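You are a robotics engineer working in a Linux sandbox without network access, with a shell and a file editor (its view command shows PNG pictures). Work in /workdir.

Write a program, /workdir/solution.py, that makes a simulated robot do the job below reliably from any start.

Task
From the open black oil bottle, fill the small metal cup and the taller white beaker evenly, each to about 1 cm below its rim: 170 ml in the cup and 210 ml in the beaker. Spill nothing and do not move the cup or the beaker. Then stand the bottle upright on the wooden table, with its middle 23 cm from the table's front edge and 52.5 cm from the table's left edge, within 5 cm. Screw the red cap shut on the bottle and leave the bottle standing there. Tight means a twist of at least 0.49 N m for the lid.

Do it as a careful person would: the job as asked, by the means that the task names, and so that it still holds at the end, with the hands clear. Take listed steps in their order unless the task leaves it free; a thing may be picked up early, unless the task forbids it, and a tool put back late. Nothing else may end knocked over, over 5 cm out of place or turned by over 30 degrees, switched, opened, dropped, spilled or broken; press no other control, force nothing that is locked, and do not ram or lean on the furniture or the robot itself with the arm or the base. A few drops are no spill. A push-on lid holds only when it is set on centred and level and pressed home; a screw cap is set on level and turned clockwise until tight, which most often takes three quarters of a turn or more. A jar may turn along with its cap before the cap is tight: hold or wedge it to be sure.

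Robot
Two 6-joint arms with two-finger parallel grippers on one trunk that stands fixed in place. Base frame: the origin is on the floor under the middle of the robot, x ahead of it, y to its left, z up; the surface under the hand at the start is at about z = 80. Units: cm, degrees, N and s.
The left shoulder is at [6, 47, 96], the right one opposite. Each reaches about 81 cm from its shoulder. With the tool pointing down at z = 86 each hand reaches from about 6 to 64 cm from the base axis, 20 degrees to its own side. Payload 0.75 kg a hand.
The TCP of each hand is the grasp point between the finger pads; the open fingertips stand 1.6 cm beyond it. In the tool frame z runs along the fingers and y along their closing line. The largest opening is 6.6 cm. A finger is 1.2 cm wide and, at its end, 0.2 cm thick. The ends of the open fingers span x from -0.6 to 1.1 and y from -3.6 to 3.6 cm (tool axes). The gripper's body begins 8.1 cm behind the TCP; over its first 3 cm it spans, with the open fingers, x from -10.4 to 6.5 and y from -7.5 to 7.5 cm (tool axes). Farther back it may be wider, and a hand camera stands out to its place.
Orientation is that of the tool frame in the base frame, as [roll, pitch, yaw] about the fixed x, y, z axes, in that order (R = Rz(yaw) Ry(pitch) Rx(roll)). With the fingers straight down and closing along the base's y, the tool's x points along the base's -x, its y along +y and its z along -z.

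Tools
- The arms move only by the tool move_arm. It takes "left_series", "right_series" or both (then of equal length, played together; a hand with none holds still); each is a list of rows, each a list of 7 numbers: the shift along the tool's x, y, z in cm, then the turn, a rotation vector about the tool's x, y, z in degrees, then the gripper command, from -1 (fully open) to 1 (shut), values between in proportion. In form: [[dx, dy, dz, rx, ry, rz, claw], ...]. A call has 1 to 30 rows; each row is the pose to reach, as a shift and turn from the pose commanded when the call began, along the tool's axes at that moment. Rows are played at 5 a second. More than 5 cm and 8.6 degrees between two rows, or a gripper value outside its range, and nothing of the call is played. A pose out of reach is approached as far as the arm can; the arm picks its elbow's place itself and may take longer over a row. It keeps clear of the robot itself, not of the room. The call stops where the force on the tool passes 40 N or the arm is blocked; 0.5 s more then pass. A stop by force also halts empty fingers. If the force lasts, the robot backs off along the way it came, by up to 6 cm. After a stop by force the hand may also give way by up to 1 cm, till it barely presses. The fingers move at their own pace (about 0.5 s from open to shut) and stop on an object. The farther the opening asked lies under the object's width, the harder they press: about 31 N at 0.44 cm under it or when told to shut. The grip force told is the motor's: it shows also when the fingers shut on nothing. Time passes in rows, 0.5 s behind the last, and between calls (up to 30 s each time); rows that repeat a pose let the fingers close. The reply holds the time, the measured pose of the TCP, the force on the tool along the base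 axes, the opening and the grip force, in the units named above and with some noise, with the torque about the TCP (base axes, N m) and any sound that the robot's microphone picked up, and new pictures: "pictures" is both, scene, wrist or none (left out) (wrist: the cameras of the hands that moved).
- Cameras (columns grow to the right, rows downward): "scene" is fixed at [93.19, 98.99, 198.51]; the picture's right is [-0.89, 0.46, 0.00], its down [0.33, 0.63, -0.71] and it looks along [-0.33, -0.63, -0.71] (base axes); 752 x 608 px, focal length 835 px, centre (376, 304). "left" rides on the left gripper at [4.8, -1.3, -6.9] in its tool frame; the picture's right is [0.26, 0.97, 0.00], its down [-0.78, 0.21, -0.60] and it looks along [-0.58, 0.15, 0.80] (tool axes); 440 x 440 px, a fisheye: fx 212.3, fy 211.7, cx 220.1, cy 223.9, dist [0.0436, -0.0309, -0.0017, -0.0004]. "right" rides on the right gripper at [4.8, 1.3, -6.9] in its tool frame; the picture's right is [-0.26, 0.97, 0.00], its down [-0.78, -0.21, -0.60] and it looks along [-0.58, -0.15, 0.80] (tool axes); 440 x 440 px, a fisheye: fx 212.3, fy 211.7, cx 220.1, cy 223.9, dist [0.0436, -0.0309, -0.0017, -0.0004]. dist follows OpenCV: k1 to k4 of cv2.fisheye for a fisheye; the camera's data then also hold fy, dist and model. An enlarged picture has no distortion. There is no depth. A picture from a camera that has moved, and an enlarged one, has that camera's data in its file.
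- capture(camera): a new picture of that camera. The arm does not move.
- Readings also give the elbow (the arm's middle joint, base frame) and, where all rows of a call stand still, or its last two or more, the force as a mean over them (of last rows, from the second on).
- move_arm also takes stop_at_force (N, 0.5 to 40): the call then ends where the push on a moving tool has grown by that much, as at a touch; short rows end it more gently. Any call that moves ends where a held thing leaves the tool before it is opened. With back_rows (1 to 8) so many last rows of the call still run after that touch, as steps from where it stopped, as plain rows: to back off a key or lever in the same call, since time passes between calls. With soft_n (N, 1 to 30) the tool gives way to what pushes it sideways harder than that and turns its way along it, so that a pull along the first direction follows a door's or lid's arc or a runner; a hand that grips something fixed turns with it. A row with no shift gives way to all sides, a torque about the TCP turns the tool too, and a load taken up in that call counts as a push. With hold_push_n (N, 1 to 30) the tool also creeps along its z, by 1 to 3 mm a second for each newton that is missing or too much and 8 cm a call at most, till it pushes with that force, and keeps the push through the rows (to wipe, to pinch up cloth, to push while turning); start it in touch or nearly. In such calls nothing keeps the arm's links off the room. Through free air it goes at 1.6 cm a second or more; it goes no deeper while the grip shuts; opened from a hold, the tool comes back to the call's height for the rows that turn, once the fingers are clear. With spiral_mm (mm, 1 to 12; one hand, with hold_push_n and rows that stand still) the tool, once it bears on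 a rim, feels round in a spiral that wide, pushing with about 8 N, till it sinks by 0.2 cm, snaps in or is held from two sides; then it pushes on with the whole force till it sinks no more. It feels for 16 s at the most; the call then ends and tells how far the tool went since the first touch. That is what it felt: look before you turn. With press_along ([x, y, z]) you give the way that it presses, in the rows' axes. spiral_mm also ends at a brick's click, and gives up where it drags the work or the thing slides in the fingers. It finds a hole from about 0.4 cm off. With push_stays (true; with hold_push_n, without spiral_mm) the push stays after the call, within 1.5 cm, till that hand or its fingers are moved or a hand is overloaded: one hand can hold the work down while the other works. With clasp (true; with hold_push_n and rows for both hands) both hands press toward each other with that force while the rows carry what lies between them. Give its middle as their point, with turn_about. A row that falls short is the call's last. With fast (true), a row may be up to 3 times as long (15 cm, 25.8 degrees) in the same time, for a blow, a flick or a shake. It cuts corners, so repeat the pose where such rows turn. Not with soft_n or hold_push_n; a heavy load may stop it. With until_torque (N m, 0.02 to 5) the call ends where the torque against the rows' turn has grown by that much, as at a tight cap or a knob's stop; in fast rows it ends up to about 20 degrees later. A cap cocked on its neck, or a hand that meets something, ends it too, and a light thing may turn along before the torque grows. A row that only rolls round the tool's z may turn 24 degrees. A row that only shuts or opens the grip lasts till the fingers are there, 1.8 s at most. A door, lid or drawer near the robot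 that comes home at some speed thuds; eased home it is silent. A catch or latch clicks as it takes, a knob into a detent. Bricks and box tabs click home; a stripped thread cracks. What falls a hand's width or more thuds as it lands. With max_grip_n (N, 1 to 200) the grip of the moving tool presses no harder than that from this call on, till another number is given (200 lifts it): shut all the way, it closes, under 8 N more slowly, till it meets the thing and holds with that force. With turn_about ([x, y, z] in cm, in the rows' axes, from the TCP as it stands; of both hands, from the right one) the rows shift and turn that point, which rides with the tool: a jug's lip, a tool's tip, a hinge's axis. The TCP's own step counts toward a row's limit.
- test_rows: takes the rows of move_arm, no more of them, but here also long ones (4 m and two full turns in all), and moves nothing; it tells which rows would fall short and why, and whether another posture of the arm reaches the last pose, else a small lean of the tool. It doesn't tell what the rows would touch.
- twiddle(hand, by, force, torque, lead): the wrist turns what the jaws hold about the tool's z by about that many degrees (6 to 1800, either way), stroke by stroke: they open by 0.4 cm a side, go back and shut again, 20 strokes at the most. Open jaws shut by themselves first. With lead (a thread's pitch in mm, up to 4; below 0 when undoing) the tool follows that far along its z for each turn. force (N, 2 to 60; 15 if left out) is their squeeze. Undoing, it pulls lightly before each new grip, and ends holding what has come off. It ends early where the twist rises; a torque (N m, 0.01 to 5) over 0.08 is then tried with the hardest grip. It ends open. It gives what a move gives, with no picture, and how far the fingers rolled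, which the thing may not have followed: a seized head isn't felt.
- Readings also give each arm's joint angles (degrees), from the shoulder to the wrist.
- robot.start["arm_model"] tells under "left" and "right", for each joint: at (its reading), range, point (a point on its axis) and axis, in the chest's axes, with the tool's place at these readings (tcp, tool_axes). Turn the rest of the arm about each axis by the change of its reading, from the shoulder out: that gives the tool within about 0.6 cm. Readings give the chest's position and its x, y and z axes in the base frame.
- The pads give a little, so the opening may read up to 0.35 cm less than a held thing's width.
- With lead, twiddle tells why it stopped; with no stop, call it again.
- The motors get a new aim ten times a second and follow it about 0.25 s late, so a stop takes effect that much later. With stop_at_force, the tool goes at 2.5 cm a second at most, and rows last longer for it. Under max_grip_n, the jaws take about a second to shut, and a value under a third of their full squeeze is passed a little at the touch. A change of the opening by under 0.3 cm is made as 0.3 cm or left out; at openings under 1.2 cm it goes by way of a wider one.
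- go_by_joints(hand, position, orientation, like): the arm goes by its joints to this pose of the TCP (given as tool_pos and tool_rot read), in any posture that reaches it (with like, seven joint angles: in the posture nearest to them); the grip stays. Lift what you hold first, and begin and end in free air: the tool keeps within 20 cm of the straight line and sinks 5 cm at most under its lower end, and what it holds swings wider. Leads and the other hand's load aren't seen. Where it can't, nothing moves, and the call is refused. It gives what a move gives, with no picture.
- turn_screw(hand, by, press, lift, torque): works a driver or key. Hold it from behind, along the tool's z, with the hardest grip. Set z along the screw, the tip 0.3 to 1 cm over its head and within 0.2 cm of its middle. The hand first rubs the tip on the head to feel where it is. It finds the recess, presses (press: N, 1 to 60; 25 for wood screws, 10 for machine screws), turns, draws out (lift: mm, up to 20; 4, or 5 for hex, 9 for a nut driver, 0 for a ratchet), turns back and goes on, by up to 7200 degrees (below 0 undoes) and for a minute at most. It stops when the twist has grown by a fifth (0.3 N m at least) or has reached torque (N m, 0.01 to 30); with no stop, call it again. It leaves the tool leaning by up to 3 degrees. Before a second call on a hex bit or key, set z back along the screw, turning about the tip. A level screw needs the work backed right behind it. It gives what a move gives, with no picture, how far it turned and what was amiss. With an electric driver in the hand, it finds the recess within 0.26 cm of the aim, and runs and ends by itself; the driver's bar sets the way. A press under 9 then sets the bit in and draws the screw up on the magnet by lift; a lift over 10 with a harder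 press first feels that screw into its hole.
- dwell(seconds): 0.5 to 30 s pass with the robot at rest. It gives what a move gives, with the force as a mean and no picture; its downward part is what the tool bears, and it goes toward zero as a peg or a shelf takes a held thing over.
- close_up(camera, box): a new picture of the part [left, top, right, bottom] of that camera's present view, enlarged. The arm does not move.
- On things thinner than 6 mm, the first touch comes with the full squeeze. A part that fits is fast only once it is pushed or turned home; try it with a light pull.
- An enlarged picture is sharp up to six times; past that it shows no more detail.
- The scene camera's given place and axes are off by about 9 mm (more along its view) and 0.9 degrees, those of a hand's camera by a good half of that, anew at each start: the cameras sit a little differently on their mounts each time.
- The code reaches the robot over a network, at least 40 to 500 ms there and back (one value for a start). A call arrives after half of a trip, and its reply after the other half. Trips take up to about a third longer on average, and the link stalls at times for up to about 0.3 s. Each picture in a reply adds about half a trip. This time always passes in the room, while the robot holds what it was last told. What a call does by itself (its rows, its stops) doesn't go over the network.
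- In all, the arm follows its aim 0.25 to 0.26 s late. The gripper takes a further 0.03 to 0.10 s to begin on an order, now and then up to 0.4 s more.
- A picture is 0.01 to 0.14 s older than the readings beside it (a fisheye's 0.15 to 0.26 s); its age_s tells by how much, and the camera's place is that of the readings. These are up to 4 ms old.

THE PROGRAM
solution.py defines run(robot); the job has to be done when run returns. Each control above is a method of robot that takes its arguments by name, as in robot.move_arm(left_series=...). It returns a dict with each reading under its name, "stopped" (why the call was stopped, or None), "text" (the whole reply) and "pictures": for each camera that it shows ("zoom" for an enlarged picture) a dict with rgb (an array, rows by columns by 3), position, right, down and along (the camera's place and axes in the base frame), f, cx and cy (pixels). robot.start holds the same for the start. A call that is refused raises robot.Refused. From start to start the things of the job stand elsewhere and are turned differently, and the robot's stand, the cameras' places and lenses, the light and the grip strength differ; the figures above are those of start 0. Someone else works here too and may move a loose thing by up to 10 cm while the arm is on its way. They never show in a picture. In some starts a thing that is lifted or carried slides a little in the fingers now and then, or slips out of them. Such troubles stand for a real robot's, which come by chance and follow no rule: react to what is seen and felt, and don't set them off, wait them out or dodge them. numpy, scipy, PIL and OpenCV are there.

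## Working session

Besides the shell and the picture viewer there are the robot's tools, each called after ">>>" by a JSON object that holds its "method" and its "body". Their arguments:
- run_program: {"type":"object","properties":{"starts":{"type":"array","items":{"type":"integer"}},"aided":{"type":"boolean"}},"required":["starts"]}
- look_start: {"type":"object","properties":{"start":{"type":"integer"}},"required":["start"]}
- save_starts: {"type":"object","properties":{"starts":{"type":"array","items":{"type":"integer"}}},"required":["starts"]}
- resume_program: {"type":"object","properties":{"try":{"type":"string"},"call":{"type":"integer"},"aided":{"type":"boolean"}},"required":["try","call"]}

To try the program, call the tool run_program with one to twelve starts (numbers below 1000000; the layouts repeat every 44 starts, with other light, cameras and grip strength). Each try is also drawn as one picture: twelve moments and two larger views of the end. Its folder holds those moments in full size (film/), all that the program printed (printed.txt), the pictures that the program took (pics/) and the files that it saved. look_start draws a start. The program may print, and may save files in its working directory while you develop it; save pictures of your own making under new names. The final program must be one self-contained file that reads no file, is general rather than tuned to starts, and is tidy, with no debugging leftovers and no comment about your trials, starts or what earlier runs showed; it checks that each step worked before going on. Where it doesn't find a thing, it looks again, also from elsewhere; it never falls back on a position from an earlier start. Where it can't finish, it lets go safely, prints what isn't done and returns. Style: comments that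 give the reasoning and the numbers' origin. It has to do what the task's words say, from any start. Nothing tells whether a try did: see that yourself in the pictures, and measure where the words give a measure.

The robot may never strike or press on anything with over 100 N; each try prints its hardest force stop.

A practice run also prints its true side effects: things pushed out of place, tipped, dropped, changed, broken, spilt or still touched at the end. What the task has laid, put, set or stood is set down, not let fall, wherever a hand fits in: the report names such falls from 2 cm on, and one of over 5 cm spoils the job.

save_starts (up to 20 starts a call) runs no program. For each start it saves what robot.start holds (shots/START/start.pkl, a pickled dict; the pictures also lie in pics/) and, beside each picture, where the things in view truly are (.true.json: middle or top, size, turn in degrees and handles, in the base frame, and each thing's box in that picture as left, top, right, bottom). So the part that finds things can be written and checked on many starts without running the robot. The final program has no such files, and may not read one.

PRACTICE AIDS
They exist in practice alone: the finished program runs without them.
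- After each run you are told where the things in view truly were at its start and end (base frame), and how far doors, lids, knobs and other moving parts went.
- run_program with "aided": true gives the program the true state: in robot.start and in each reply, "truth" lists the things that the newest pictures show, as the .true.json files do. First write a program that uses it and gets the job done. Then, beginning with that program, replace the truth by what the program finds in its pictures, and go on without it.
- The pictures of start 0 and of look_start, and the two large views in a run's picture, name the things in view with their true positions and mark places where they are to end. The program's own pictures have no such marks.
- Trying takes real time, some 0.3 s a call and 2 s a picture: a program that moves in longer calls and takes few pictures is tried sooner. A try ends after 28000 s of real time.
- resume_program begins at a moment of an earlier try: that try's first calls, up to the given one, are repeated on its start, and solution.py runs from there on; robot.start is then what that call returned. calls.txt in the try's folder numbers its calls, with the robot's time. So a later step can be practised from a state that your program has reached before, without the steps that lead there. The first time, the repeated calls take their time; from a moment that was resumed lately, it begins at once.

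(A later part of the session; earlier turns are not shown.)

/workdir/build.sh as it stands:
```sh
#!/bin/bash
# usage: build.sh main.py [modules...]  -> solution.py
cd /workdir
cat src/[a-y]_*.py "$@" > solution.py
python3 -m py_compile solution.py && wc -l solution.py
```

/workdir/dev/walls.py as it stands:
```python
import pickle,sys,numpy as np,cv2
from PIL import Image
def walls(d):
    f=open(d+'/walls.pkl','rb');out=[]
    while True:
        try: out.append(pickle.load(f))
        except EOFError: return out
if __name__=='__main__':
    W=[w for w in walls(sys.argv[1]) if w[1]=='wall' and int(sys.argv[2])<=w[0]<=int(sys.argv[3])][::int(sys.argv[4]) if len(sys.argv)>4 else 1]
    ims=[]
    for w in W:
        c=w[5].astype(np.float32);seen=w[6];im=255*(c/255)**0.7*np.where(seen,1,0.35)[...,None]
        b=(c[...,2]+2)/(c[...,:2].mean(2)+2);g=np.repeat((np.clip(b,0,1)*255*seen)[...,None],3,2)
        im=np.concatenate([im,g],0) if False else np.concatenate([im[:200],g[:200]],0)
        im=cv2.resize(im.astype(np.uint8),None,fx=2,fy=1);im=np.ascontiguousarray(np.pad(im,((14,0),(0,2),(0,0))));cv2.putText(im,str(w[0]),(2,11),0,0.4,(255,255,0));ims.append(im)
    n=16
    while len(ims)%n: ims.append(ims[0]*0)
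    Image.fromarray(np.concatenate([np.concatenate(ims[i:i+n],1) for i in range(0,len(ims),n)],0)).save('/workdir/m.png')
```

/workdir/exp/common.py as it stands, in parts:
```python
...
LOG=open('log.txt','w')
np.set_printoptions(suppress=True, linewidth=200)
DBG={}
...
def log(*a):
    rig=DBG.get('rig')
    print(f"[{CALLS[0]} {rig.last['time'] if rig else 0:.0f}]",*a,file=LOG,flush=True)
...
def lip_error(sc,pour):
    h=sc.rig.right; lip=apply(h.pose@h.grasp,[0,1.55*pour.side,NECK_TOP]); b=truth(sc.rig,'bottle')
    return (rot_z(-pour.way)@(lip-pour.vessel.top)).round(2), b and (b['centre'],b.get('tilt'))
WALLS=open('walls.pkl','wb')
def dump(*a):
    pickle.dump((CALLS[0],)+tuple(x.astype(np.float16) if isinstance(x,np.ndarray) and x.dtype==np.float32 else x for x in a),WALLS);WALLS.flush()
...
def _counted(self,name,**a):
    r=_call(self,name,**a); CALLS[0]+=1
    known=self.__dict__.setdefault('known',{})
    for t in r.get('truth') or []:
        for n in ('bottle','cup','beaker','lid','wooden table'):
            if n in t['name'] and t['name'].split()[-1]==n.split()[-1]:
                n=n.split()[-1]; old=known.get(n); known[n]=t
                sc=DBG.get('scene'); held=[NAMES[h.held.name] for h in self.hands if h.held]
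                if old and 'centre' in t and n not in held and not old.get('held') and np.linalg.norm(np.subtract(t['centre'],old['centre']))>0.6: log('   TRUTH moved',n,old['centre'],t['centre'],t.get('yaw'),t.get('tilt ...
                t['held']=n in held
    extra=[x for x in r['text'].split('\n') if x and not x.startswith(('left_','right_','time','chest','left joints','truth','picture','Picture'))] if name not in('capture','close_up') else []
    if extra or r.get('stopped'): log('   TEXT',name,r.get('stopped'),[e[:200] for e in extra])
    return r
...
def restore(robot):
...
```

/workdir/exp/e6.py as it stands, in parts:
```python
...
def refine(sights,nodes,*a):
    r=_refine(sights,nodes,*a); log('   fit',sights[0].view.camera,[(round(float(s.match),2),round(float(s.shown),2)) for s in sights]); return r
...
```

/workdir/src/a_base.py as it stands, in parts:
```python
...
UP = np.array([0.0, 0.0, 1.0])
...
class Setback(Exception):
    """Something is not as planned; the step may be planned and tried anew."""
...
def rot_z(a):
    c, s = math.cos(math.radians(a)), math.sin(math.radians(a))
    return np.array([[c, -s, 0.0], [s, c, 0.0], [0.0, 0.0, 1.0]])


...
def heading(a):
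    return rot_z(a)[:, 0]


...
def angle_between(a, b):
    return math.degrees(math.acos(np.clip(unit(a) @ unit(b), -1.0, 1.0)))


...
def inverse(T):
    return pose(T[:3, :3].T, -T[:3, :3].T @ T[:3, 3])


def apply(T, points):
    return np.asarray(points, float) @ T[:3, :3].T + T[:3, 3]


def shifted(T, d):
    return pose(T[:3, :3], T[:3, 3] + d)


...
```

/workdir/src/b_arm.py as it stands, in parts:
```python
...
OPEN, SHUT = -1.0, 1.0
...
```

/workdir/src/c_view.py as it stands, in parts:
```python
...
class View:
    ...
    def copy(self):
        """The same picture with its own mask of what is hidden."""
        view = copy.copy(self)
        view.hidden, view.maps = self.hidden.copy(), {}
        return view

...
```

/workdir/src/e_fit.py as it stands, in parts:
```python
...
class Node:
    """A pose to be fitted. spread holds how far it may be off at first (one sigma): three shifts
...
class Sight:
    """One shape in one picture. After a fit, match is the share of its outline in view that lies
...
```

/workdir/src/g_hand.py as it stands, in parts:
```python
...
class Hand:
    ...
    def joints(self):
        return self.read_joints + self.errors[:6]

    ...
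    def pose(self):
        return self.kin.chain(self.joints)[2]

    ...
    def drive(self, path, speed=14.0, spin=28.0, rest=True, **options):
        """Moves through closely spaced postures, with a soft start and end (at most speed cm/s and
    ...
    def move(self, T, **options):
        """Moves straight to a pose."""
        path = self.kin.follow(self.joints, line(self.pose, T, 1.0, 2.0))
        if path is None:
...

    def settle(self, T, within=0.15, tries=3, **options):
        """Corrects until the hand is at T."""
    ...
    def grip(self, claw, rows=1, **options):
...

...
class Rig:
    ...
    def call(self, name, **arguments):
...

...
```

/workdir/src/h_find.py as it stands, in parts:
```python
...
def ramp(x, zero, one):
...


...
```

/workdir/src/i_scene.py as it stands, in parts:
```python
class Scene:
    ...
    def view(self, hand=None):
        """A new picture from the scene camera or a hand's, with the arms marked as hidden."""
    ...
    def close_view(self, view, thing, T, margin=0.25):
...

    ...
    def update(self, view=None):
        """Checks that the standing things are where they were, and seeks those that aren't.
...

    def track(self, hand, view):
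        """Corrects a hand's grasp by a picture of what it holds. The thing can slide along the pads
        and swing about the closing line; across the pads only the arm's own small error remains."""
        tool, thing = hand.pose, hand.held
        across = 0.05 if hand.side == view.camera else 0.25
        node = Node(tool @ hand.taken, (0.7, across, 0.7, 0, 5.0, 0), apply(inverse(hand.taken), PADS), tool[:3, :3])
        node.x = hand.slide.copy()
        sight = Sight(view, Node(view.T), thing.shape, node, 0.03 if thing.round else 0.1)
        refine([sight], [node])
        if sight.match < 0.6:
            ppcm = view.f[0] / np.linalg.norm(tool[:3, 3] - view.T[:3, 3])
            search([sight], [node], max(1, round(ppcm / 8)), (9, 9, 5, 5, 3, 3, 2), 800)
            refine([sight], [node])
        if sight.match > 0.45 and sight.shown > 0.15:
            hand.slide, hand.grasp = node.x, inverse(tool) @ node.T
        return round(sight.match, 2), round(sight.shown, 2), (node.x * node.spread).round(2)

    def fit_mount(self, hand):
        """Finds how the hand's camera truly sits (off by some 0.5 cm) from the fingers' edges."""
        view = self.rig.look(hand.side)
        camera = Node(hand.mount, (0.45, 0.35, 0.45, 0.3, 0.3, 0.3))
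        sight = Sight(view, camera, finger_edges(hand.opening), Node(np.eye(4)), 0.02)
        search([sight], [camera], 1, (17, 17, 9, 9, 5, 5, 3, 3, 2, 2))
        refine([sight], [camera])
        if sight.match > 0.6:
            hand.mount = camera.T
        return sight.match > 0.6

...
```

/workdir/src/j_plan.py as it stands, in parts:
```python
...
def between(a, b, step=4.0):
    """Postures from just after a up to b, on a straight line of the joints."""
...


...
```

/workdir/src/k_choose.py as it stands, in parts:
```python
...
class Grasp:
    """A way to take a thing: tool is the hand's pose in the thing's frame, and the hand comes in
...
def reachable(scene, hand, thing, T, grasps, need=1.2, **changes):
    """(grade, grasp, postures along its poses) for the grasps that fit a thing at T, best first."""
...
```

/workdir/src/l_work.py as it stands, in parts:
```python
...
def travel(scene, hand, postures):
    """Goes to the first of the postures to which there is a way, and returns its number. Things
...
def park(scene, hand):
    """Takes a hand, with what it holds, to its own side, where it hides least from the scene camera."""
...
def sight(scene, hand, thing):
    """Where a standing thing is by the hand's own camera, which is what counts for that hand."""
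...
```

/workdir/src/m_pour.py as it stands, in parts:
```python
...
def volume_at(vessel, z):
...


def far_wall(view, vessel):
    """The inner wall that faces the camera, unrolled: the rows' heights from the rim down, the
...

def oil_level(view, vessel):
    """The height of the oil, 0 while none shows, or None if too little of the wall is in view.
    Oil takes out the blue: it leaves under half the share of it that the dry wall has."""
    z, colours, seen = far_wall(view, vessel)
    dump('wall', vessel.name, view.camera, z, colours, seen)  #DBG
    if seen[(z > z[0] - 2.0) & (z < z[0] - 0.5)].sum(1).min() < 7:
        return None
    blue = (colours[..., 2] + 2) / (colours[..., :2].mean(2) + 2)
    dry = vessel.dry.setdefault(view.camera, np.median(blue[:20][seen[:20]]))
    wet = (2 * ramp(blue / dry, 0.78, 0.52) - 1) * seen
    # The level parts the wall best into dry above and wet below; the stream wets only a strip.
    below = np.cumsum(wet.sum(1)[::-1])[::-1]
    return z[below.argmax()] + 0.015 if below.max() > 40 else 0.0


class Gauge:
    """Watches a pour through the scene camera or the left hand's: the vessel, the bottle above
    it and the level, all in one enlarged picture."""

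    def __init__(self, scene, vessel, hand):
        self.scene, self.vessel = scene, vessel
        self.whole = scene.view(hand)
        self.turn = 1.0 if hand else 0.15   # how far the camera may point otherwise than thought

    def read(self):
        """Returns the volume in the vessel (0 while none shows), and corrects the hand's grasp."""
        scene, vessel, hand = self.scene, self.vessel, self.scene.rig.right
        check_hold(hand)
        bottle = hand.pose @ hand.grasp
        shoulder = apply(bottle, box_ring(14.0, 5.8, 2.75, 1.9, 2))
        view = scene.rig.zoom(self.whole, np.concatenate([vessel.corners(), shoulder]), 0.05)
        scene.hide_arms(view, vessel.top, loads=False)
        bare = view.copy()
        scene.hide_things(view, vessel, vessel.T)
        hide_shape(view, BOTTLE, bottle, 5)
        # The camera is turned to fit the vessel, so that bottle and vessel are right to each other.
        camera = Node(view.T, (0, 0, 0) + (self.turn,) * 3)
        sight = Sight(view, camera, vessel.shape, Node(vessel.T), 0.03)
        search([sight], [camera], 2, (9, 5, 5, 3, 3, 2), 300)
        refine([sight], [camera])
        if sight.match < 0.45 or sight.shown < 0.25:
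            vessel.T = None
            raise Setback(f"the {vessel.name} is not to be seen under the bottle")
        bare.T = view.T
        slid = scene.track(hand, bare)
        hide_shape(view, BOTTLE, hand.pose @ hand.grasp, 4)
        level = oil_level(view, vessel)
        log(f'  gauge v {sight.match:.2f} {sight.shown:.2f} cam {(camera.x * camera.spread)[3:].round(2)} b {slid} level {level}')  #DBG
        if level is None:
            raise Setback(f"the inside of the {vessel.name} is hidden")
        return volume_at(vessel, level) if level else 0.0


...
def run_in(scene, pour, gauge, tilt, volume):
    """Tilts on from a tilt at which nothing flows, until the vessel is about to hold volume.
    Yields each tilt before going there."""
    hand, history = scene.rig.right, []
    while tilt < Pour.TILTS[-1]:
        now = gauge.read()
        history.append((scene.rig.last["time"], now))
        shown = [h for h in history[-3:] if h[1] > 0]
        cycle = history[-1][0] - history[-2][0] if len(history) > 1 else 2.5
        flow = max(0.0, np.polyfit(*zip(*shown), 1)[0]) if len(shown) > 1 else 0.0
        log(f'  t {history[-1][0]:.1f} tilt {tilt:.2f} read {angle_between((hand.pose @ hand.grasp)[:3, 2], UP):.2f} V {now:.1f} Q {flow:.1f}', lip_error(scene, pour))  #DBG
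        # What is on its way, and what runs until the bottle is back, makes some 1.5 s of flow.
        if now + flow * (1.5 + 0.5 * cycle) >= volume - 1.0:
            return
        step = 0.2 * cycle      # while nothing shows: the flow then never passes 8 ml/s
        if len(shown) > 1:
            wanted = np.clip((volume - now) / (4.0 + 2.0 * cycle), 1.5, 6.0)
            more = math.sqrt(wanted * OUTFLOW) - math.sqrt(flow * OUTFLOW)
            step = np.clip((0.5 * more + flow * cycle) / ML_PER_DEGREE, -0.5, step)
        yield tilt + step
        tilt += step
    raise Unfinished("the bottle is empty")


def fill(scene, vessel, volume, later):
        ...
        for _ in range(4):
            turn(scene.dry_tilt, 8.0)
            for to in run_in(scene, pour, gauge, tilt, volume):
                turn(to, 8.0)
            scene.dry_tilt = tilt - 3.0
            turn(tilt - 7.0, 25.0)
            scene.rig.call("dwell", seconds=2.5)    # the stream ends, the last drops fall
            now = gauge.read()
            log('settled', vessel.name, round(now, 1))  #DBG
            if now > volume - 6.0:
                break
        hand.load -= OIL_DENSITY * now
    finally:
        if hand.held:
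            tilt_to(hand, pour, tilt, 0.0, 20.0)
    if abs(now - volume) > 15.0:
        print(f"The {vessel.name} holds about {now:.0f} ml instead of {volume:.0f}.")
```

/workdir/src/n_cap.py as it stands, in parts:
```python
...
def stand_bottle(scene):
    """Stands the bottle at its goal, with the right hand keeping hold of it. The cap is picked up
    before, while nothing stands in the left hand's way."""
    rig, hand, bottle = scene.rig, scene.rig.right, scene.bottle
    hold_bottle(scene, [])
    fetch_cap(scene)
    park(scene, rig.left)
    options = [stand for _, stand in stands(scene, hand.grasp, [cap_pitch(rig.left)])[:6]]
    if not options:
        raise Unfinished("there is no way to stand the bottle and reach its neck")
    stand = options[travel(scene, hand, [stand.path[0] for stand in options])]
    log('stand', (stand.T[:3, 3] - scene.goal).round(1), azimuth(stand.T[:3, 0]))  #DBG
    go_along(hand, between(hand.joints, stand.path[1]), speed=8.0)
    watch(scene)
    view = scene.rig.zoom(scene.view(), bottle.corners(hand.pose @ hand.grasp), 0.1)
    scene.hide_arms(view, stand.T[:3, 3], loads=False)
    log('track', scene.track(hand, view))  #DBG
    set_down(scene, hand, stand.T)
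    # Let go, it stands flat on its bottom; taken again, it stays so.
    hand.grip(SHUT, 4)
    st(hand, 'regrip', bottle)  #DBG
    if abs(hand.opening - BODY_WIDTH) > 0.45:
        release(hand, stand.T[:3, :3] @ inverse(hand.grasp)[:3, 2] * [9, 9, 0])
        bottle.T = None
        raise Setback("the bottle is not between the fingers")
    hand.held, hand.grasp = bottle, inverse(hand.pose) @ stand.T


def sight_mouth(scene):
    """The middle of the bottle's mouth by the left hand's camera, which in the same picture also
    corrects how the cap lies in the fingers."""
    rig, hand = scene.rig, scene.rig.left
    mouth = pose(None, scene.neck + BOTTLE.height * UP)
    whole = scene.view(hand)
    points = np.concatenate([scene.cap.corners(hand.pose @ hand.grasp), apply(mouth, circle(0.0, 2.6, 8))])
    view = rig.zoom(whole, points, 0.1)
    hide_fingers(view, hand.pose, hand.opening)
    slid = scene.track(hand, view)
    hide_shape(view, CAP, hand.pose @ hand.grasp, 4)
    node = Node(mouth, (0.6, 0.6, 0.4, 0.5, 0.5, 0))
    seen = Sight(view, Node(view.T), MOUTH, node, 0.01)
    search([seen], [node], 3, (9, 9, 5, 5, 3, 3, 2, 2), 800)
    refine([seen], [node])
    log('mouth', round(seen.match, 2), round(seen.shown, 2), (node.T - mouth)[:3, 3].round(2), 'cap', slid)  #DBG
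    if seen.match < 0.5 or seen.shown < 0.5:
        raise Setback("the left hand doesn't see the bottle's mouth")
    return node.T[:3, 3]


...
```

View /workdir/m.png

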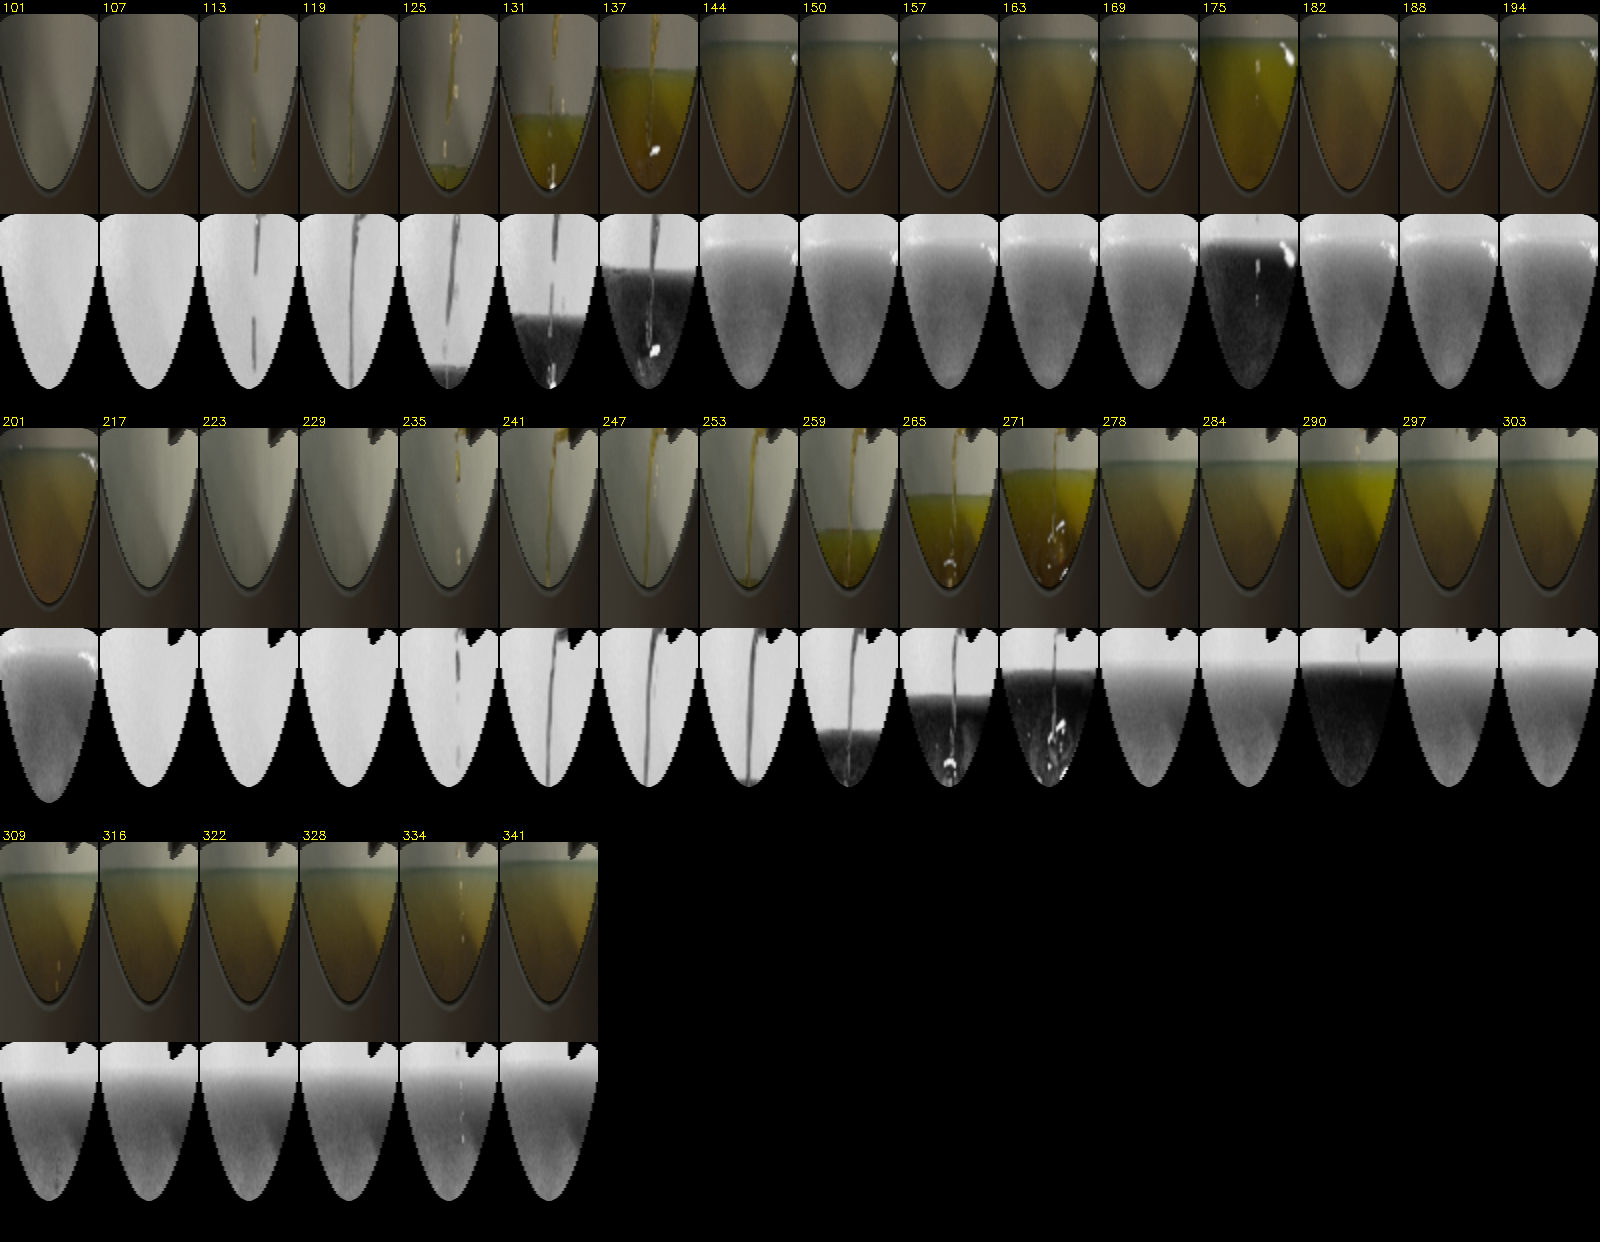

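```bash
cd /workdir && python3 - <<'EOF'
import re
s=open('src/m_pour.py').read()
a=s.index('def oil_level'); b=s.index('class Gauge')
s=s[:a]+'''def oil_level(z, colours, seen, dry):
    """The height of the oil on an unrolled wall, or 0 while none shows. dry is the dry wall's share
    of blue. Oil takes the blue out, but at rest only fully from 0.6 cm under its edge. So the colour
    tells roughly where the level is, and the drop in brightness there (some 40 %) exactly."""
    wet = (2 * ramp(blueness(colours) / dry, 0.86, 0.66) - 1) * seen
    # The level parts the wall best into dry above and wet below; the stream wets only a strip.
    below = np.cumsum(wet.sum(1)[::-1])[::-1]
    if below.max() < 40:
        return 0.0
    rough = z[below.argmax()]
    drop = -ndimage.gaussian_filter1d(np.log(colours.mean(2) + 2), 2.0, axis=0, order=1, mode="nearest")
    whole = ndimage.minimum_filter1d(seen, 7, axis=0, mode="nearest")
    rows = [i for i in range(len(z)) if -0.2 < z[i] - rough < 0.9 and whole[i].sum() > 4]
    return z[max(rows, key=lambda i: np.median(drop[i, whole[i]]))] if rows else rough


'''+s[b:]
s=s.replace('''def oil_level(z,''','''def blueness(colours):
    return (colours[..., 2] + 2) / (colours[..., :2].mean(2) + 2)


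def oil_level(z,''')
s=s.replace('''        level = oil_level(view, vessel)
''','''        z, colours, seen = far_wall(view, vessel)
        dump('wall', vessel.name, view.camera, z, colours, seen)  #DBG
        if seen[(z > z[0] - 2.0) & (z < z[0] - 0.5)].sum(1).min() < 7:
            raise Setback(f"the inside of the {vessel.name} is hidden")
        dry = vessel.dry.setdefault(view.camera, np.median(blueness(colours)[:20][seen[:20]]))
        level = oil_level(z, colours, seen, dry)
''')
s=s.replace('''        log(f'  gauge v {sight.match:.2f} {sight.shown:.2f} cam {(camera.x * camera.spread)[3:].round(2)} b {slid} level {level}')  #DBG
        if level is None:
            raise Setback(f"the inside of the {vessel.name} is hidden")
''','''        DBG['g'] = f'v {sight.match:.2f} {sight.shown:.2f} b {DBG.get("track")} depth {vessel.shape.height - level:.2f}'  #DBG
''')
s=s.replace("slid = scene.track(hand, bare)","scene.track(hand, bare)")
open('src/m_pour.py','w').write(s)
EOF
cat > dev/t_level.py <<'EOF'
import sys;sys.path.insert(0,'/workdir/dev')
from walls import *
import glob
src=''.join(open(f).read() for f in sorted(glob.glob('/workdir/src/[a-y]_*.py')))
exec(src)
H={'cup':7.5,'beaker':9.0}
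for d in sys.argv[1:]:
    dry={};out={}
    for k,_,name,cam,z,c,seen in [w for w in walls(d) if w[1]=='wall']:
        c=c.astype(np.float32)
        dr=dry.setdefault((name,cam),np.median(blueness(c)[:20][seen[:20]]))
        l=oil_level(z,c,seen,dr)
        out.setdefault(name,[]).append(f'{H[name]-l:.2f}' if l else '-')
    for n in out: print(d,n,{k:round(float(v),2) for k,v in dry.items() if k[0]==n},' '.join(out[n]))
EOF
python3 dev/t_level.py runs/021_start0
```

```text
runs/021_start0 cup {('cup', 'scene'): 0.8} - - - - - - - - - - - - - - - - - - - - - - - - - - - - - - - - - - - - - - - - - - 4.70 4.19 3.65 3.20 2.72 2.27 1.82 1.34 0.98 0.98 0.98 0.98 0.98 0.98 0.95 0.92 0.92 0.92 0.92 0.92 0.92 0.92 0.92 0.92 0.89 0.86 0.86 0.86 0.86 0.86 0.86 0.86 0.86 0.86 0.86 0.80 0.77
runs/021_start0 beaker {('beaker', 'scene'): 0.83} - - - - - - - - - - - - - - - - - - - - 4.70 4.13 3.65 3.23 2.84 2.45 2.18 1.85 1.61 1.40 1.16 1.16 1.16 1.16 1.16 1.16 1.16 1.16 1.16 1.13 1.13 1.13 1.13 1.13 1.13 1.13 1.13 1.13 1.10 1.04 0.95 0.95 0.95 0.95 0.95 0.95 0.95 0.95 0.95 0.92 0.89 0.86 0.74
```

```bash
cd /workdir && python3 - <<'EOF'
s=open('src/i_scene.py').read()
old=s[s.index("        if sight.match > 0.45 and sight.shown > 0.15:"):s.index("    def fit_mount")]
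new='''        DBG['track'] = f'{sight.match:.2f} {sight.shown:.2f} {(node.x * node.spread)[[0, 1, 2, 4]].round(1)}'  #DBG
        if sight.match < 0.45 or sight.shown < 0.15:
            return False
        # Within the scatter of single fits, the estimate is only nudged.
        moved = np.linalg.norm(apply(node.T, thing.shape.height * UP)
                               - apply(tool @ hand.grasp, thing.shape.height * UP))
        node.x = hand.slide + (node.x - hand.slide) * (0.25 if moved < steady else 1.0)
        hand.slide, hand.grasp = node.x, inverse(tool) @ node.T
        return True

'''
s=s.replace(old,new).replace("def track(self, hand, view):","def track(self, hand, view, steady=0.0):")
open('src/i_scene.py','w').write(s)

s=open('src/m_pour.py').read()
s=s.replace("scene.track(hand, bare)","scene.track(hand, bare, 0.7)")
old=s[s.index("        log(f'  t {history"):s.index("        # What is on its way")]
s=s.replace(old,'''        log(f'  tilt {tilt:.2f}/{angle_between((hand.pose @ hand.grasp)[:3, 2], UP):.2f} V {now:.0f} Q {flow:.1f}', DBG['g'], lip_error(scene, pour))  #DBG
''')
s=s.replace("log('settled', vessel.name, round(now, 1))","log('settled', vessel.name, round(now, 1), DBG['g'])")
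open('src/m_pour.py','w').write(s)

s=open('src/n_cap.py').read()
s=s.replace("    log('track', scene.track(hand, view))  #DBG\n","    scene.track(hand, view)\n    log('track', DBG['track'])  #DBG\n")
s=s.replace("slid = scene.track(hand, view)","scene.track(hand, view)").replace("'cap', slid)","'cap', DBG['track'])")
open('src/n_cap.py','w').write(s)

s=open('exp/common.py').read()
s=s.replace("""return (rot_z(-pour.way)@(lip-pour.vessel.top)).round(2), b and (b['centre'],b.get('tilt'))""","""return f"{(rot_z(-pour.way)@(lip-pour.vessel.top)).round(1)} {b and b.get('tilt')}\"""")
s=s.replace("""if x and not x.startswith(""","""if x and 'joints allow' not in x and not x.startswith(""")
s=s.replace("np.set_printoptions(suppress=True, linewidth=200)","np.set_printoptions(suppress=True, linewidth=200, legacy='1.25')")
open('exp/common.py','w').write(s)
EOF
grep TEXT runs/021_start0/log.txt | cut -c1-260 | awk '{$1="";$2="";print}' | sed -E 's/[0-9.-]+/N/g' | sort | uniq -c | sort -rn | head
grep -E "turn |mouth|sunk|over " runs/021_start0/log.txt | cut -c1-170
cat > exp/e30.py <<'EOF'
def run(robot):
    sc=restore(robot); rig=sc.rig; h=rig.left
    v=getattr(sc,WHICH)
    park(sc,rig.right)
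    sc.update()
    view=sc.close_view(sc.view(),v,v.T)
    cam=Node(view.T,(0,0,0,0.15,0.15,0.15)); s=Sight(view,cam,v.shape,Node(v.T),0.03); refine([s],[cam])
    z,c,seen=far_wall(view,v); l=oil_level(z,c,seen,v.dry['scene']); print('depth',v.shape.height-l,'V',volume_at(v,l))
    # pinch the rim and turn it out
    for hand in (rig.left,):
        grasps=[Grasp(az,p,0.0,3.0,6.0,9*heading(az)-UP) for az in range(0,360,15) for p in (35,45)]
        ways=reachable(sc,hand,v,v.T,grasps,need=0.3)
        print(len(ways))
        grasp=ways[travel(sc,hand,[p[-1] for _,_,p in ways[:5]])][1]
        T=sight(sc,hand,v); at=T@grasp.tool
        hand.settle(shifted(at,-0.8*grasp.entry)); hand.move(at,speed=5); hand.settle(at,0.25); hand.grip(SHUT,4); print('op',hand.opening)
        hand.move(shifted(at,12*UP),speed=4)
        sign=-1 if hand.joints[5]>0 else 1
        q=hand.joints.copy(); q[5]+=sign*175
        hand.drive(between(hand.joints,q),spin=15); rig.call('dwell',seconds=15); print(hand.opening, hand.pose.round(2)); sc.view()
EOF
echo "WHICH='cup'" > exp/w.py; ./build.sh exp/common.py runs/021_start0/ck_beaker_344.txt exp/w.py exp/e30.py
```

```text
    177   TEXT move_arm None ["right joints allow a turn about the tool's z of: [N, N]"]
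[18 27]    TEXT move_arm None ["right joints allow a turn about the tool's z of: [60.0, -280.0]"]
[20 30]    TEXT move_arm None ["right joints allow a turn about the tool's z of: [50.0, -300.0]"]
[22 33]    TEXT move_arm None ["right joints allow a turn about the tool's z of: [40.0, -300.0]"]
[26 37]    TEXT move_arm None ["right joints allow a turn about the tool's z of: [40.0, -300.0]"]
[27 38]    TEXT move_arm None ["right joints allow a turn about the tool's z of: [40.0, -300.0]"]
[29 42]    TEXT move_arm None ["right joints allow a turn about the tool's z of: [40.0, -300.0]"]
[30 44]    TEXT move_arm None ["right joints allow a turn about the tool's z of: [40.0, -300.0]"]
[31 46]    TEXT move_arm None ["right joints allow a turn about the tool's z of: [40.0, -300.0]"]
[32 48]    TEXT move_arm None ["right joints allow a turn about the tool's z of: [40.0, -300.0]"]
[33 50]    TEXT move_arm None ["right joints allow a turn about the tool's z of: [40.0, -300.0]"]
[35 56]    TEXT move_arm None ["right joints allow a turn about the tool's z of: [130.0, -240.0]"]
[37 60]    TEXT move_arm None ["right joints allow a turn about the tool's z of: [130.0, -210.0]"]
[40 66]    TEXT move_arm None ["right joints allow a turn about the tool's z of: [200.0, -140.0]"]
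[42 70]    TEXT move_arm None ["right joints allow a turn about the tool's z of: [230.0, -110.0]"]
[44 73]    TEXT move_arm None ["right joints allow a turn about the tool's z of: [230.0, -110.0]"]
[46 75]    TEXT move_arm None ["right joints allow a turn about the tool's z of: [230.0, -110.0]"]
[48 76]    TEXT move_arm None ["right joints allow a turn about the tool's z of: [230.0, -110.0]"]
[50 78]    TEXT move_arm None ["right joints allow a turn about the tool's z of: [230.0, -110.0]"]
[52 80]    TEXT move_arm None ["right joints allow a turn about the tool's z of: [230.0, -110.0]"]
[54 82]    TEXT move_arm None ["right joints allow a turn about the tool's z of: [230.0, -110.0]"]
[56 84]    TEXT move_arm None ["right joints allow a turn about the tool's z of: [230.0, -110.0]"]
[58 86]    TEXT move_arm None ["right joints allow a turn about the tool's z of: [230.0, -110.0]"]
[60 88]    TEXT move_arm None ["right joints allow a turn about the tool's z of: [230.0, -110.0]"]
[62 90]    TEXT move_arm None ["right joints allow a turn about the tool's z of: [230.0, -110.0]"]
[64 92]    TEXT move_arm None ["right joints allow a turn about the tool's z of: [230.0, -110.0]"]
[66 94]    TEXT move_arm None ["right joints allow a turn about the tool's z of: [240.0, -110.0]"]
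[68 96]    TEXT move_arm None ["right joints allow a turn about the tool's z of: [230.0, -110.0]"]
[70 98]    TEXT move_arm None ["right joints allow a turn about the tool's z of: [240.0, -110.0]"]
[72 100]    TEXT move_arm None ["right joints allow a turn about the tool's z of: [240.0, -110.0]"]
[74 102]    TEXT move_arm None ["right joints allow a turn about the tool's z of: [240.0, -110.0]"]
[76 104]    TEXT move_arm None ["right joints allow a turn about the tool's z of: [240.0, -110.0]"]
[78 106]    TEXT move_arm None ["right joints allow a turn about the tool's z of: [240.0, -110.0]"]
[80 108]    TEXT move_arm None ["right joints allow a turn about the tool's z of: [240.0, -100.0]"]
[82 111]    TEXT move_arm None ["right joints allow a turn about the tool's z of: [240.0, -110.0]"]
[84 112]    TEXT move_arm None ["right joints allow a turn about the tool's z of: [240.0, -110.0]"]
[86 114]    TEXT move_arm None ["right joints allow a turn about the tool's z of: [240.0, -100.0]"]
[88 116]    TEXT move_arm None ["right joints allow a turn about the tool's z of: [240.0, -100.0]"]
[90 119]    TEXT move_arm None ["right joints allow a turn about the tool's z of: [240.0, -100.0]"]
[92 121]    TEXT move_arm None ["right joints allow a turn about the tool's z of: [240.0, -100.0]"]
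[94 123]    TEXT move_arm None ["right joints allow a turn about the tool's z of: [240.0, -100.0]"]
[96 125]    TEXT move_arm None ["right joints allow a turn about the tool's z of: [240.0, -100.0]"]
[98 127]    TEXT move_arm None ["right joints allow a turn about the tool's z of: [240.0, -100.0]"]
[100 130]    TEXT move_arm None ["right joints allow a turn about the tool's z of: [240.0, -100.0]"]
[102 132]    TEXT move_arm None ["right joints allow a turn about the tool's z of: [240.0, -100.0]"]
[104 134]    TEXT move_arm None ["right joints allow a turn about the tool's z of: [240.0, -100.0]"]
[106 136]    TEXT move_arm None ["right joints allow a turn about the tool's z of: [240.0, -100.0]"]
[108 138]    TEXT move_arm None ["right joints allow a turn about the tool's z of: [240.0, -100.0]"]
[110 139]    TEXT move_arm None ["right joints allow a turn about the tool's z of: [250.0, -100.0]"]
[112 141]    TEXT move_arm None ["right joints allow a turn about the tool's z of: [250.0, -100.0]"]
[114 143]    TEXT move_arm None ["right joints allow a turn about the tool's z of: [250.0, -100.0]"]
[116 145]    TEXT move_arm None ["right joints allow a turn about the tool's z of: [250.0, -100.0]"]
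[118 147]    TEXT move_arm None ["right joints allow a turn about the tool's z of: [250.0, -100.0]"]
[120 149]    TEXT move_arm None ["right joints allow a turn about the tool's z of: [250.0, -100.0]"]
[122 150]    TEXT move_arm None ["right joints allow a turn about the tool's z of: [250.0, -100.0]"]
[124 152]    TEXT move_arm None ["right joints allow a turn about the tool's z of: [250.0, -100.0]"]
[126 154]    TEXT move_arm None ["right joints allow a turn about the tool's z of: [250.0, -100.0]"]
[128 156]    TEXT move_arm None ["right joints allow a turn about the tool's z of: [250.0, -90.0]"]
[130 158]    TEXT move_arm None ["right joints allow a turn about the tool's z of: [250.0, -90.0]"]
[132 160]    TEXT move_arm None ["right joints allow a turn about the tool's z of: [250.0, -90.0]"]
[134 162]    TEXT move_arm None ["right joints allow a turn about the tool's z of: [250.0, -90.0]"]
[136 163]    TEXT move_arm None ["right joints allow a turn about the tool's z of: [250.0, -90.0]"]
[138 165]    TEXT move_arm None ["right joints allow a turn about the tool's z of: [250.0, -90.0]"]
[140 167]    TEXT move_arm None ["right joints allow a turn about the tool's z of: [240.0, -100.0]"]
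[143 173]    TEXT move_arm None ["right joints allow a turn about the tool's z of: [250.0, -100.0]"]
[145 175]    TEXT move_arm None ["right joints allow a turn about the tool's z of: [250.0, -100.0]"]
[147 177]    TEXT move_arm None ["right joints allow a turn about the tool's z of: [250.0, -100.0]"]
[149 178]    TEXT move_arm None ["right joints allow a turn about the tool's z of: [250.0, -100.0]"]
[151 180]    TEXT move_arm None ["right joints allow a turn about the tool's z of: [250.0, -100.0]"]
[153 182]    TEXT move_arm None ["right joints allow a turn about the tool's z of: [250.0, -90.0]"]
[155 184]    TEXT move_arm None ["right joints allow a turn about the tool's z of: [240.0, -100.0]"]
[158 190]    TEXT move_arm None ["right joints allow a turn about the tool's z of: [240.0, -100.0]"]
[160 192]    TEXT move_arm None ["right joints allow a turn about the tool's z of: [250.0, -100.0]"]
[162 194]    TEXT move_arm None ["right joints allow a turn about the tool's z of: [250.0, -100.0]"]
[164 196]    TEXT move_arm None ["right joints allow a turn about the tool's z of: [250.0, -100.0]"]
[166 198]    TEXT move_arm None ["right joints allow a turn about the tool's z of: [250.0, -100.0]"]
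[168 199]    TEXT move_arm None ["right joints allow a turn about the tool's z of: [250.0, -100.0]"]
[170 201]    TEXT move_arm None ["right joints allow a turn about the tool's z of: [250.0, -100.0]"]
[172 203]    TEXT move_arm None ["right joints allow a turn about the tool's z of: [250.0, -100.0]"]
[174 205]    TEXT move_arm None ["right joints allow a turn about the tool's z of: [250.0, -90.0]"]
[176 207]    TEXT move_arm None ["right joints allow a turn about the tool's z of: [240.0, -100.0]"]
[179 212]    TEXT move_arm None ["right joints allow a turn about the tool's z of: [250.0, -100.0]"]
[181 214]    TEXT move_arm None ["right joints allow a turn about the tool's z of: [250.0, -100.0]"]
[183 216]    TEXT move_arm None ["right joints allow a turn about the tool's z of: [250.0, -100.0]"]
[185 218]    TEXT move_arm None ["right joints allow a turn about the tool's z of: [250.0, -100.0]"]
[187 219]    TEXT move_arm None ["right joints allow a turn about the tool's z of: [250.0, -100.0]"]
[189 221]    TEXT move_arm None ["right joints allow a turn about the tool's z of: [250.0, -100.0]"]
[191 223]    TEXT move_arm None ["right joints allow a turn about the tool's z of: [250.0, -100.0]"]
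[193 225]    TEXT move_arm None ["right joints allow a turn about the tool's z of: [250.0, -100.0]"]
[195 227]    TEXT move_arm None ["right joints allow a turn about the tool's z of: [250.0, -90.0]"]
[197 229]    TEXT move_arm None ["right joints allow a turn about the tool's z of: [250.0, -90.0]"]
[199 231]    TEXT move_arm None ["right joints allow a turn about the tool's z of: [240.0, -100.0]"]
[202 241]    TEXT move_arm None ["right joints allow a turn about the tool's z of: [130.0, -210.0]"]
[203 244]    TEXT move_arm None ["right joints allow a turn about the tool's z of: [130.0, -220.0]"]
[206 248]    TEXT move_arm None ["right joints allow a turn about the tool's z of: [120.0, -220.0]"]
[208 251]    TEXT move_arm None ["right joints allow a turn about the tool's z of: [110.0, -230.0]"]
[211 259]    TEXT move_arm None ["right joints allow a turn about the tool's z of: [210.0, -130.0]"]
[212 260]    TEXT move_arm None ["right joints allow a turn about the tool's z of: [220.0, -130.0]"]
[214 264]    TEXT move_arm None ["right joints allow a turn about the tool's z of: [240.0, -100.0]"]
[216 267]    TEXT move_arm None ["right joints allow a turn about the tool's z of: [240.0, -100.0]"]
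[218 268]    TEXT move_arm None ["right joints allow a turn about the tool's z of: [240.0, -100.0]"]
[220 270]    TEXT move_arm None ["right joints allow a turn about the tool's z of: [240.0, -100.0]"]
[222 272]    TEXT move_arm None ["right joints allow a turn about the tool's z of: [240.0, -100.0]"]
[224 274]    TEXT move_arm None ["right joints allow a turn about the tool's z of: [240.0, -100.0]"]
[226 276]    TEXT move_arm None ["right joints allow a turn about the tool's z of: [240.0, -100.0]"]
[228 278]    TEXT move_arm None ["right joints allow a turn about the tool's z of: [240.0, -100.0]"]
[230 280]    TEXT move_arm None ["right joints allow a turn about the tool's z of: [240.0, -100.0]"]
[232 281]    TEXT move_arm None ["right joints allow a turn about the tool's z of: [240.0, -100.0]"]
[234 283]    TEXT move_arm None ["right joints allow a turn about the tool's z of: [240.0, -100.0]"]
[236 285]    TEXT move_arm None ["right joints allow a turn about the tool's z of: [240.0, -100.0]"]
[238 287]    TEXT move_arm None ["right joints allow a turn about the tool's z of: [240.0, -100.0]"]
[240 289]    TEXT move_arm None ["right joints allow a turn about the tool's z of: [240.0, -100.0]"]
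[242 291]    TEXT move_arm None ["right joints allow a turn about the tool's z of: [250.0, -100.0]"]
[244 292]    TEXT move_arm None ["right joints allow a turn about the tool's z of: [250.0, -100.0]"]
[246 294]    TEXT move_arm None ["right joints allow a turn about the tool's z of: [250.0, -100.0]"]
[248 296]    TEXT move_arm None ["right joints allow a turn about the tool's z of: [250.0, -100.0]"]
[250 298]    TEXT move_arm None ["right joints allow a turn about the tool's z of: [250.0, -100.0]"]
[252 300]    TEXT move_arm None ["right joints allow a turn about the tool's z of: [250.0, -100.0]"]
[254 302]    TEXT move_arm None ["right joints allow a turn about the tool's z of: [250.0, -90.0]"]
[256 304]    TEXT move_arm None ["right joints allow a turn about the tool's z of: [250.0, -90.0]"]
[258 306]    TEXT move_arm None ["right joints allow a turn about the tool's z of: [250.0, -90.0]"]
[260 307]    TEXT move_arm None ["right joints allow a turn about the tool's z of: [250.0, -90.0]"]
[262 309]    TEXT move_arm None ["right joints allow a turn about the tool's z of: [250.0, -90.0]"]
[264 311]    TEXT move_arm None ["right joints allow a turn about the tool's z of: [250.0, -90.0]"]
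[266 313]    TEXT move_arm None ["right joints allow a turn about the tool's z of: [250.0, -90.0]"]
[268 315]    TEXT move_arm None ["right joints allow a turn about the tool's z of: [250.0, -90.0]"]
[270 316]    TEXT move_arm None ["right joints allow a turn about the tool's z of: [250.0, -90.0]"]
[272 319]    TEXT move_arm None ["right joints allow a turn about the tool's z of: [240.0, -100.0]"]
[275 324]    TEXT move_arm None ["right joints allow a turn about the tool's z of: [250.0, -100.0]"]
[277 326]    TEXT move_arm None ["right joints allow a turn about the tool's z of: [250.0, -100.0]"]
[279 328]    TEXT move_arm None ["right joints allow a turn about the tool's z of: [250.0, -100.0]"]
[281 330]    TEXT move_arm None ["right joints allow a turn about the tool's z of: [250.0, -100.0]"]
[283 332]    TEXT move_arm None ["right joints allow a turn about the tool's z of: [250.0, -100.0]"]
[285 334]    TEXT move_arm None ["right joints allow a turn about the tool's z of: [250.0, -100.0]"]
[287 336]    TEXT move_arm None ["right joints allow a turn about the tool's z of: [250.0, -90.0]"]
[289 338]    TEXT move_arm None ["right joints allow a turn about the tool's z of: [250.0, -90.0]"]
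[291 340]    TEXT move_arm None ["right joints allow a turn about the tool's z of: [240.0, -100.0]"]
[294 346]    TEXT move_arm None ["right joints allow a turn about the tool's z of: [250.0, -100.0]"]
[296 348]    TEXT move_arm None ["right joints allow a turn about the tool's z of: [250.0, -100.0]"]
[298 350]    TEXT move_arm None ["right joints allow a turn about the tool's z of: [250.0, -100.0]"]
[300 351]    TEXT move_arm None ["right joints allow a turn about the tool's z of: [250.0, -100.0]"]
[302 353]    TEXT move_arm None ["right joints allow a turn about the tool's z of: [250.0, -100.0]"]
[304 355]    TEXT move_arm None ["right joints allow a turn about the tool's z of: [250.0, -100.0]"]
[306 357]    TEXT move_arm None ["right joints allow a turn about the tool's z of: [250.0, -90.0]"]
[308 359]    TEXT move_arm None ["right joints allow a turn about the tool's z of: [250.0, -90.0]"]
[310 361]    TEXT move_arm None ["right joints allow a turn about the tool's z of: [250.0, -90.0]"]
[312 363]    TEXT move_arm None ["right joints allow a turn about the tool's z of: [250.0, -90.0]"]
[314 365]    TEXT move_arm None ["right joints allow a turn about the tool's z of: [240.0, -100.0]"]
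[317 371]    TEXT move_arm None ["right joints allow a turn about the tool's z of: [250.0, -100.0]"]
[319 373]    TEXT move_arm None ["right joints allow a turn about the tool's z of: [250.0, -100.0]"]
[321 374]    TEXT move_arm None ["right joints allow a turn about the tool's z of: [250.0, -100.0]"]
[323 376]    TEXT move_arm None ["right joints allow a turn about the tool's z of: [250.0, -100.0]"]
[325 378]    TEXT move_arm None ["right joints allow a turn about the tool's z of: [250.0, -100.0]"]
[327 380]    TEXT move_arm None ["right joints allow a turn about the tool's z of: [250.0, -100.0]"]
[329 382]    TEXT move_arm None ["right joints allow a turn about the tool's z of: [250.0, -100.0]"]
[331 384]    TEXT move_arm None ["right joints allow a turn about the tool's z of: [250.0, -90.0]"]
[333 386]    TEXT move_arm None ["right joints allow a turn about the tool's z of: [250.0, -90.0]"]
[335 388]    TEXT move_arm None ["right joints allow a turn about the tool's z of: [250.0, -90.0]"]
[337 389]    TEXT move_arm None ["right joints allow a turn about the tool's z of: [250.0, -90.0]"]
[339 392]    TEXT move_arm None ["right joints allow a turn about the tool's z of: [240.0, -100.0]"]
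[342 402]    TEXT move_arm None ["right joints allow a turn about the tool's z of: [130.0, -210.0]"]
[343 405]    TEXT move_arm None ["right joints allow a turn about the tool's z of: [110.0, -230.0]"]
[363 450]    TEXT move_arm None ["right joints allow a turn about the tool's z of: [110.0, -240.0]"]
[365 454]    TEXT move_arm None ["right joints allow a turn about the tool's z of: [100.0, -240.0]"]
[367 456]    TEXT move_arm None ["right joints allow a turn about the tool's z of: [110.0, -230.0]"]
[371 459]    TEXT move_arm None ["right joints allow a turn about the tool's z of: [120.0, -230.0]"]
[372 461]    TEXT move_arm None ["right joints allow a turn about the tool's z of: [120.0, -230.0]"]
[373 463]    TEXT move_arm None ["right joints allow a turn about the tool's z of: [120.0, -220.0]"]
[374 465]    TEXT move_arm None ["right joints allow a turn about the tool's z of: [120.0, -220.0]"]
[375 466]    TEXT move_arm None ["right joints allow a turn about the tool's z of: [120.0, -220.0]"]
[376 468]    TEXT move_arm None ["right joints allow a turn about the tool's z of: [120.0, -220.0]"]
[377 471]    TEXT move_arm None ["right joints allow a turn about the tool's z of: [120.0, -220.0]"]
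[378 471]    TEXT move_arm None ["right joints allow a turn about the tool's z of: [120.0, -220.0]"]
[379 473]    TEXT move_arm None ["right joints allow a turn about the tool's z of: [120.0, -220.0]"]
[380 475]    TEXT move_arm None ["right joints allow a turn about the tool's z of: [120.0, -220.0]"]
[387 484] mouth 0.98 1.0 [0.02 0.27 0.06] cap (np.float64(1.0), np.float64(0.71), array([ 0.08,  0.01, -0.15,  0.  , -0.8 ,  0.  ]))
[392 490] mouth 0.91 0.64 [-0.02  0.35  0.05] cap (np.float64(1.0), np.float64(0.73), array([ 0.09,  0.01, -0.15,  0.  , -0.61,  0.  ]))
[396 497] over l tcp [ 42.22   4.21 105.36] op 3.84 31.2 [43.1, 2.9, 104.3] -110.0 0 True 
[404 510] sunk 2.50 l tcp [ 42.39   4.18 102.89] op 3.84 31.2 [43.3, 2.8, 101.9] -110.0 0 True 
[405 513] turn 15 twist 0.03 own 0.05 l tcp [ 42.49   4.23 102.88] op 3.84 30.8 [43.3, 2.8, 101.8] -125.0 0 True 
[406 516] turn 30 twist -0.04 own -0.02 l tcp [ 42.6    4.32 102.9 ] op 3.84 30.9 [43.4, 2.8, 101.8] -140.0 0 True 
[407 518] turn 45 twist 0.14 own 0.12 l tcp [ 42.71   4.34 102.92] op 3.84 31.0 [43.4, 2.8, 101.8] -155.0 0 True 
[408 521] turn 60 twist -0.08 own -0.12 l tcp [ 42.75   4.36 102.9 ] op 3.84 31.1 [43.3, 2.8, 101.8] -170.0 0 True 
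[409 524] turn 75 twist -0.20 own -0.26 l tcp [ 42.74   4.33 102.91] op 3.84 31.1 [43.2, 2.8, 101.8] 174.0 0 True 
[410 526] turn 90 twist -0.03 own -0.14 l tcp [ 42.79   4.24 102.98] op 3.84 31.2 [43.2, 2.9, 101.8] 160.0 1 True 
[414 537] turn 105 twist -0.01 own -0.05 l tcp [ 42.5    4.17 102.95] op 3.8 30.6 [43.3, 2.8, 101.7] 144.0 0 True 
[415 539] turn 120 twist 0.03 own 0.04 l tcp [ 42.63   4.23 102.96] op 3.8 30.7 [43.3, 2.8, 101.7] 129.0 0 True 
[416 542] turn 135 twist -0.09 own -0.13 l tcp [ 42.71   4.23 102.96] op 3.8 30.4 [43.3, 2.8, 101.7] 114.0 0 True 
[417 545] turn 150 twist -0.07 own -0.18 l tcp [ 42.75   4.24 102.94] op 3.8 31.0 [43.3, 2.8, 101.7] 99.0 0 True 
[418 547] turn 165 twist 0.19 own 0.24 l tcp [ 42.68   4.24 102.97] op 3.8 31.3 [43.2, 2.8, 101.7] 84.0 1 True 
[419 550] turn 180 twist -0.13 own -0.21 l tcp [ 42.63   4.27 102.99] op 3.8 30.5 [43.1, 2.9, 101.7] 69.0 1 True 
[423 561] turn 195 twist -0.07 own 0.15 l tcp [ 42.53   4.21 103.04] op 3.88 31.0 [43.2, 2.9, 101.6] 54.0 0 True 
[424 563] turn 210 twist 0.00 own 0.06 l tcp [ 42.63   4.22 103.05] op 3.88 30.8 [43.3, 2.8, 101.6] 39.0 0 True 
[425 566] turn 225 twist 0.01 own -0.1 l tcp [ 42.63   4.22 103.05] op 3.88 30.5 [43.2, 2.8, 101.6] 24.0 0 True 
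[426 568] turn 240 twist -0.01 own -0.17 l tcp [ 42.65   4.23 103.06] op 3.88 31.0 [43.2, 2.9, 101.6] 9.0 0 True 
[427 571] turn 255 twist 0.38 own 0.75 l tcp [ 42.73   4.26 103.08] op 3.88 30.8 [43.2, 2.9, 101.6] -5.0 0 True 
[428 574] turn 270 twist 0.63 own 0.71 l tcp [ 42.91   4.26 103.1 ] op 3.88 30.6 [43.3, 3.0, 101.6] -19.0 1 True 
[432 580]    TEXT move_arm None ["right joints allow a turn about the tool's z of: [120.0, -220.0]"]
[433 582]    TEXT move_arm None ["right joints allow a turn about the tool's z of: [120.0, -220.0]"]
[434 586]    TEXT move_arm None ["right joints allow a turn about the tool's z of: [130.0, -220.0]"]
2318 solution.py
```

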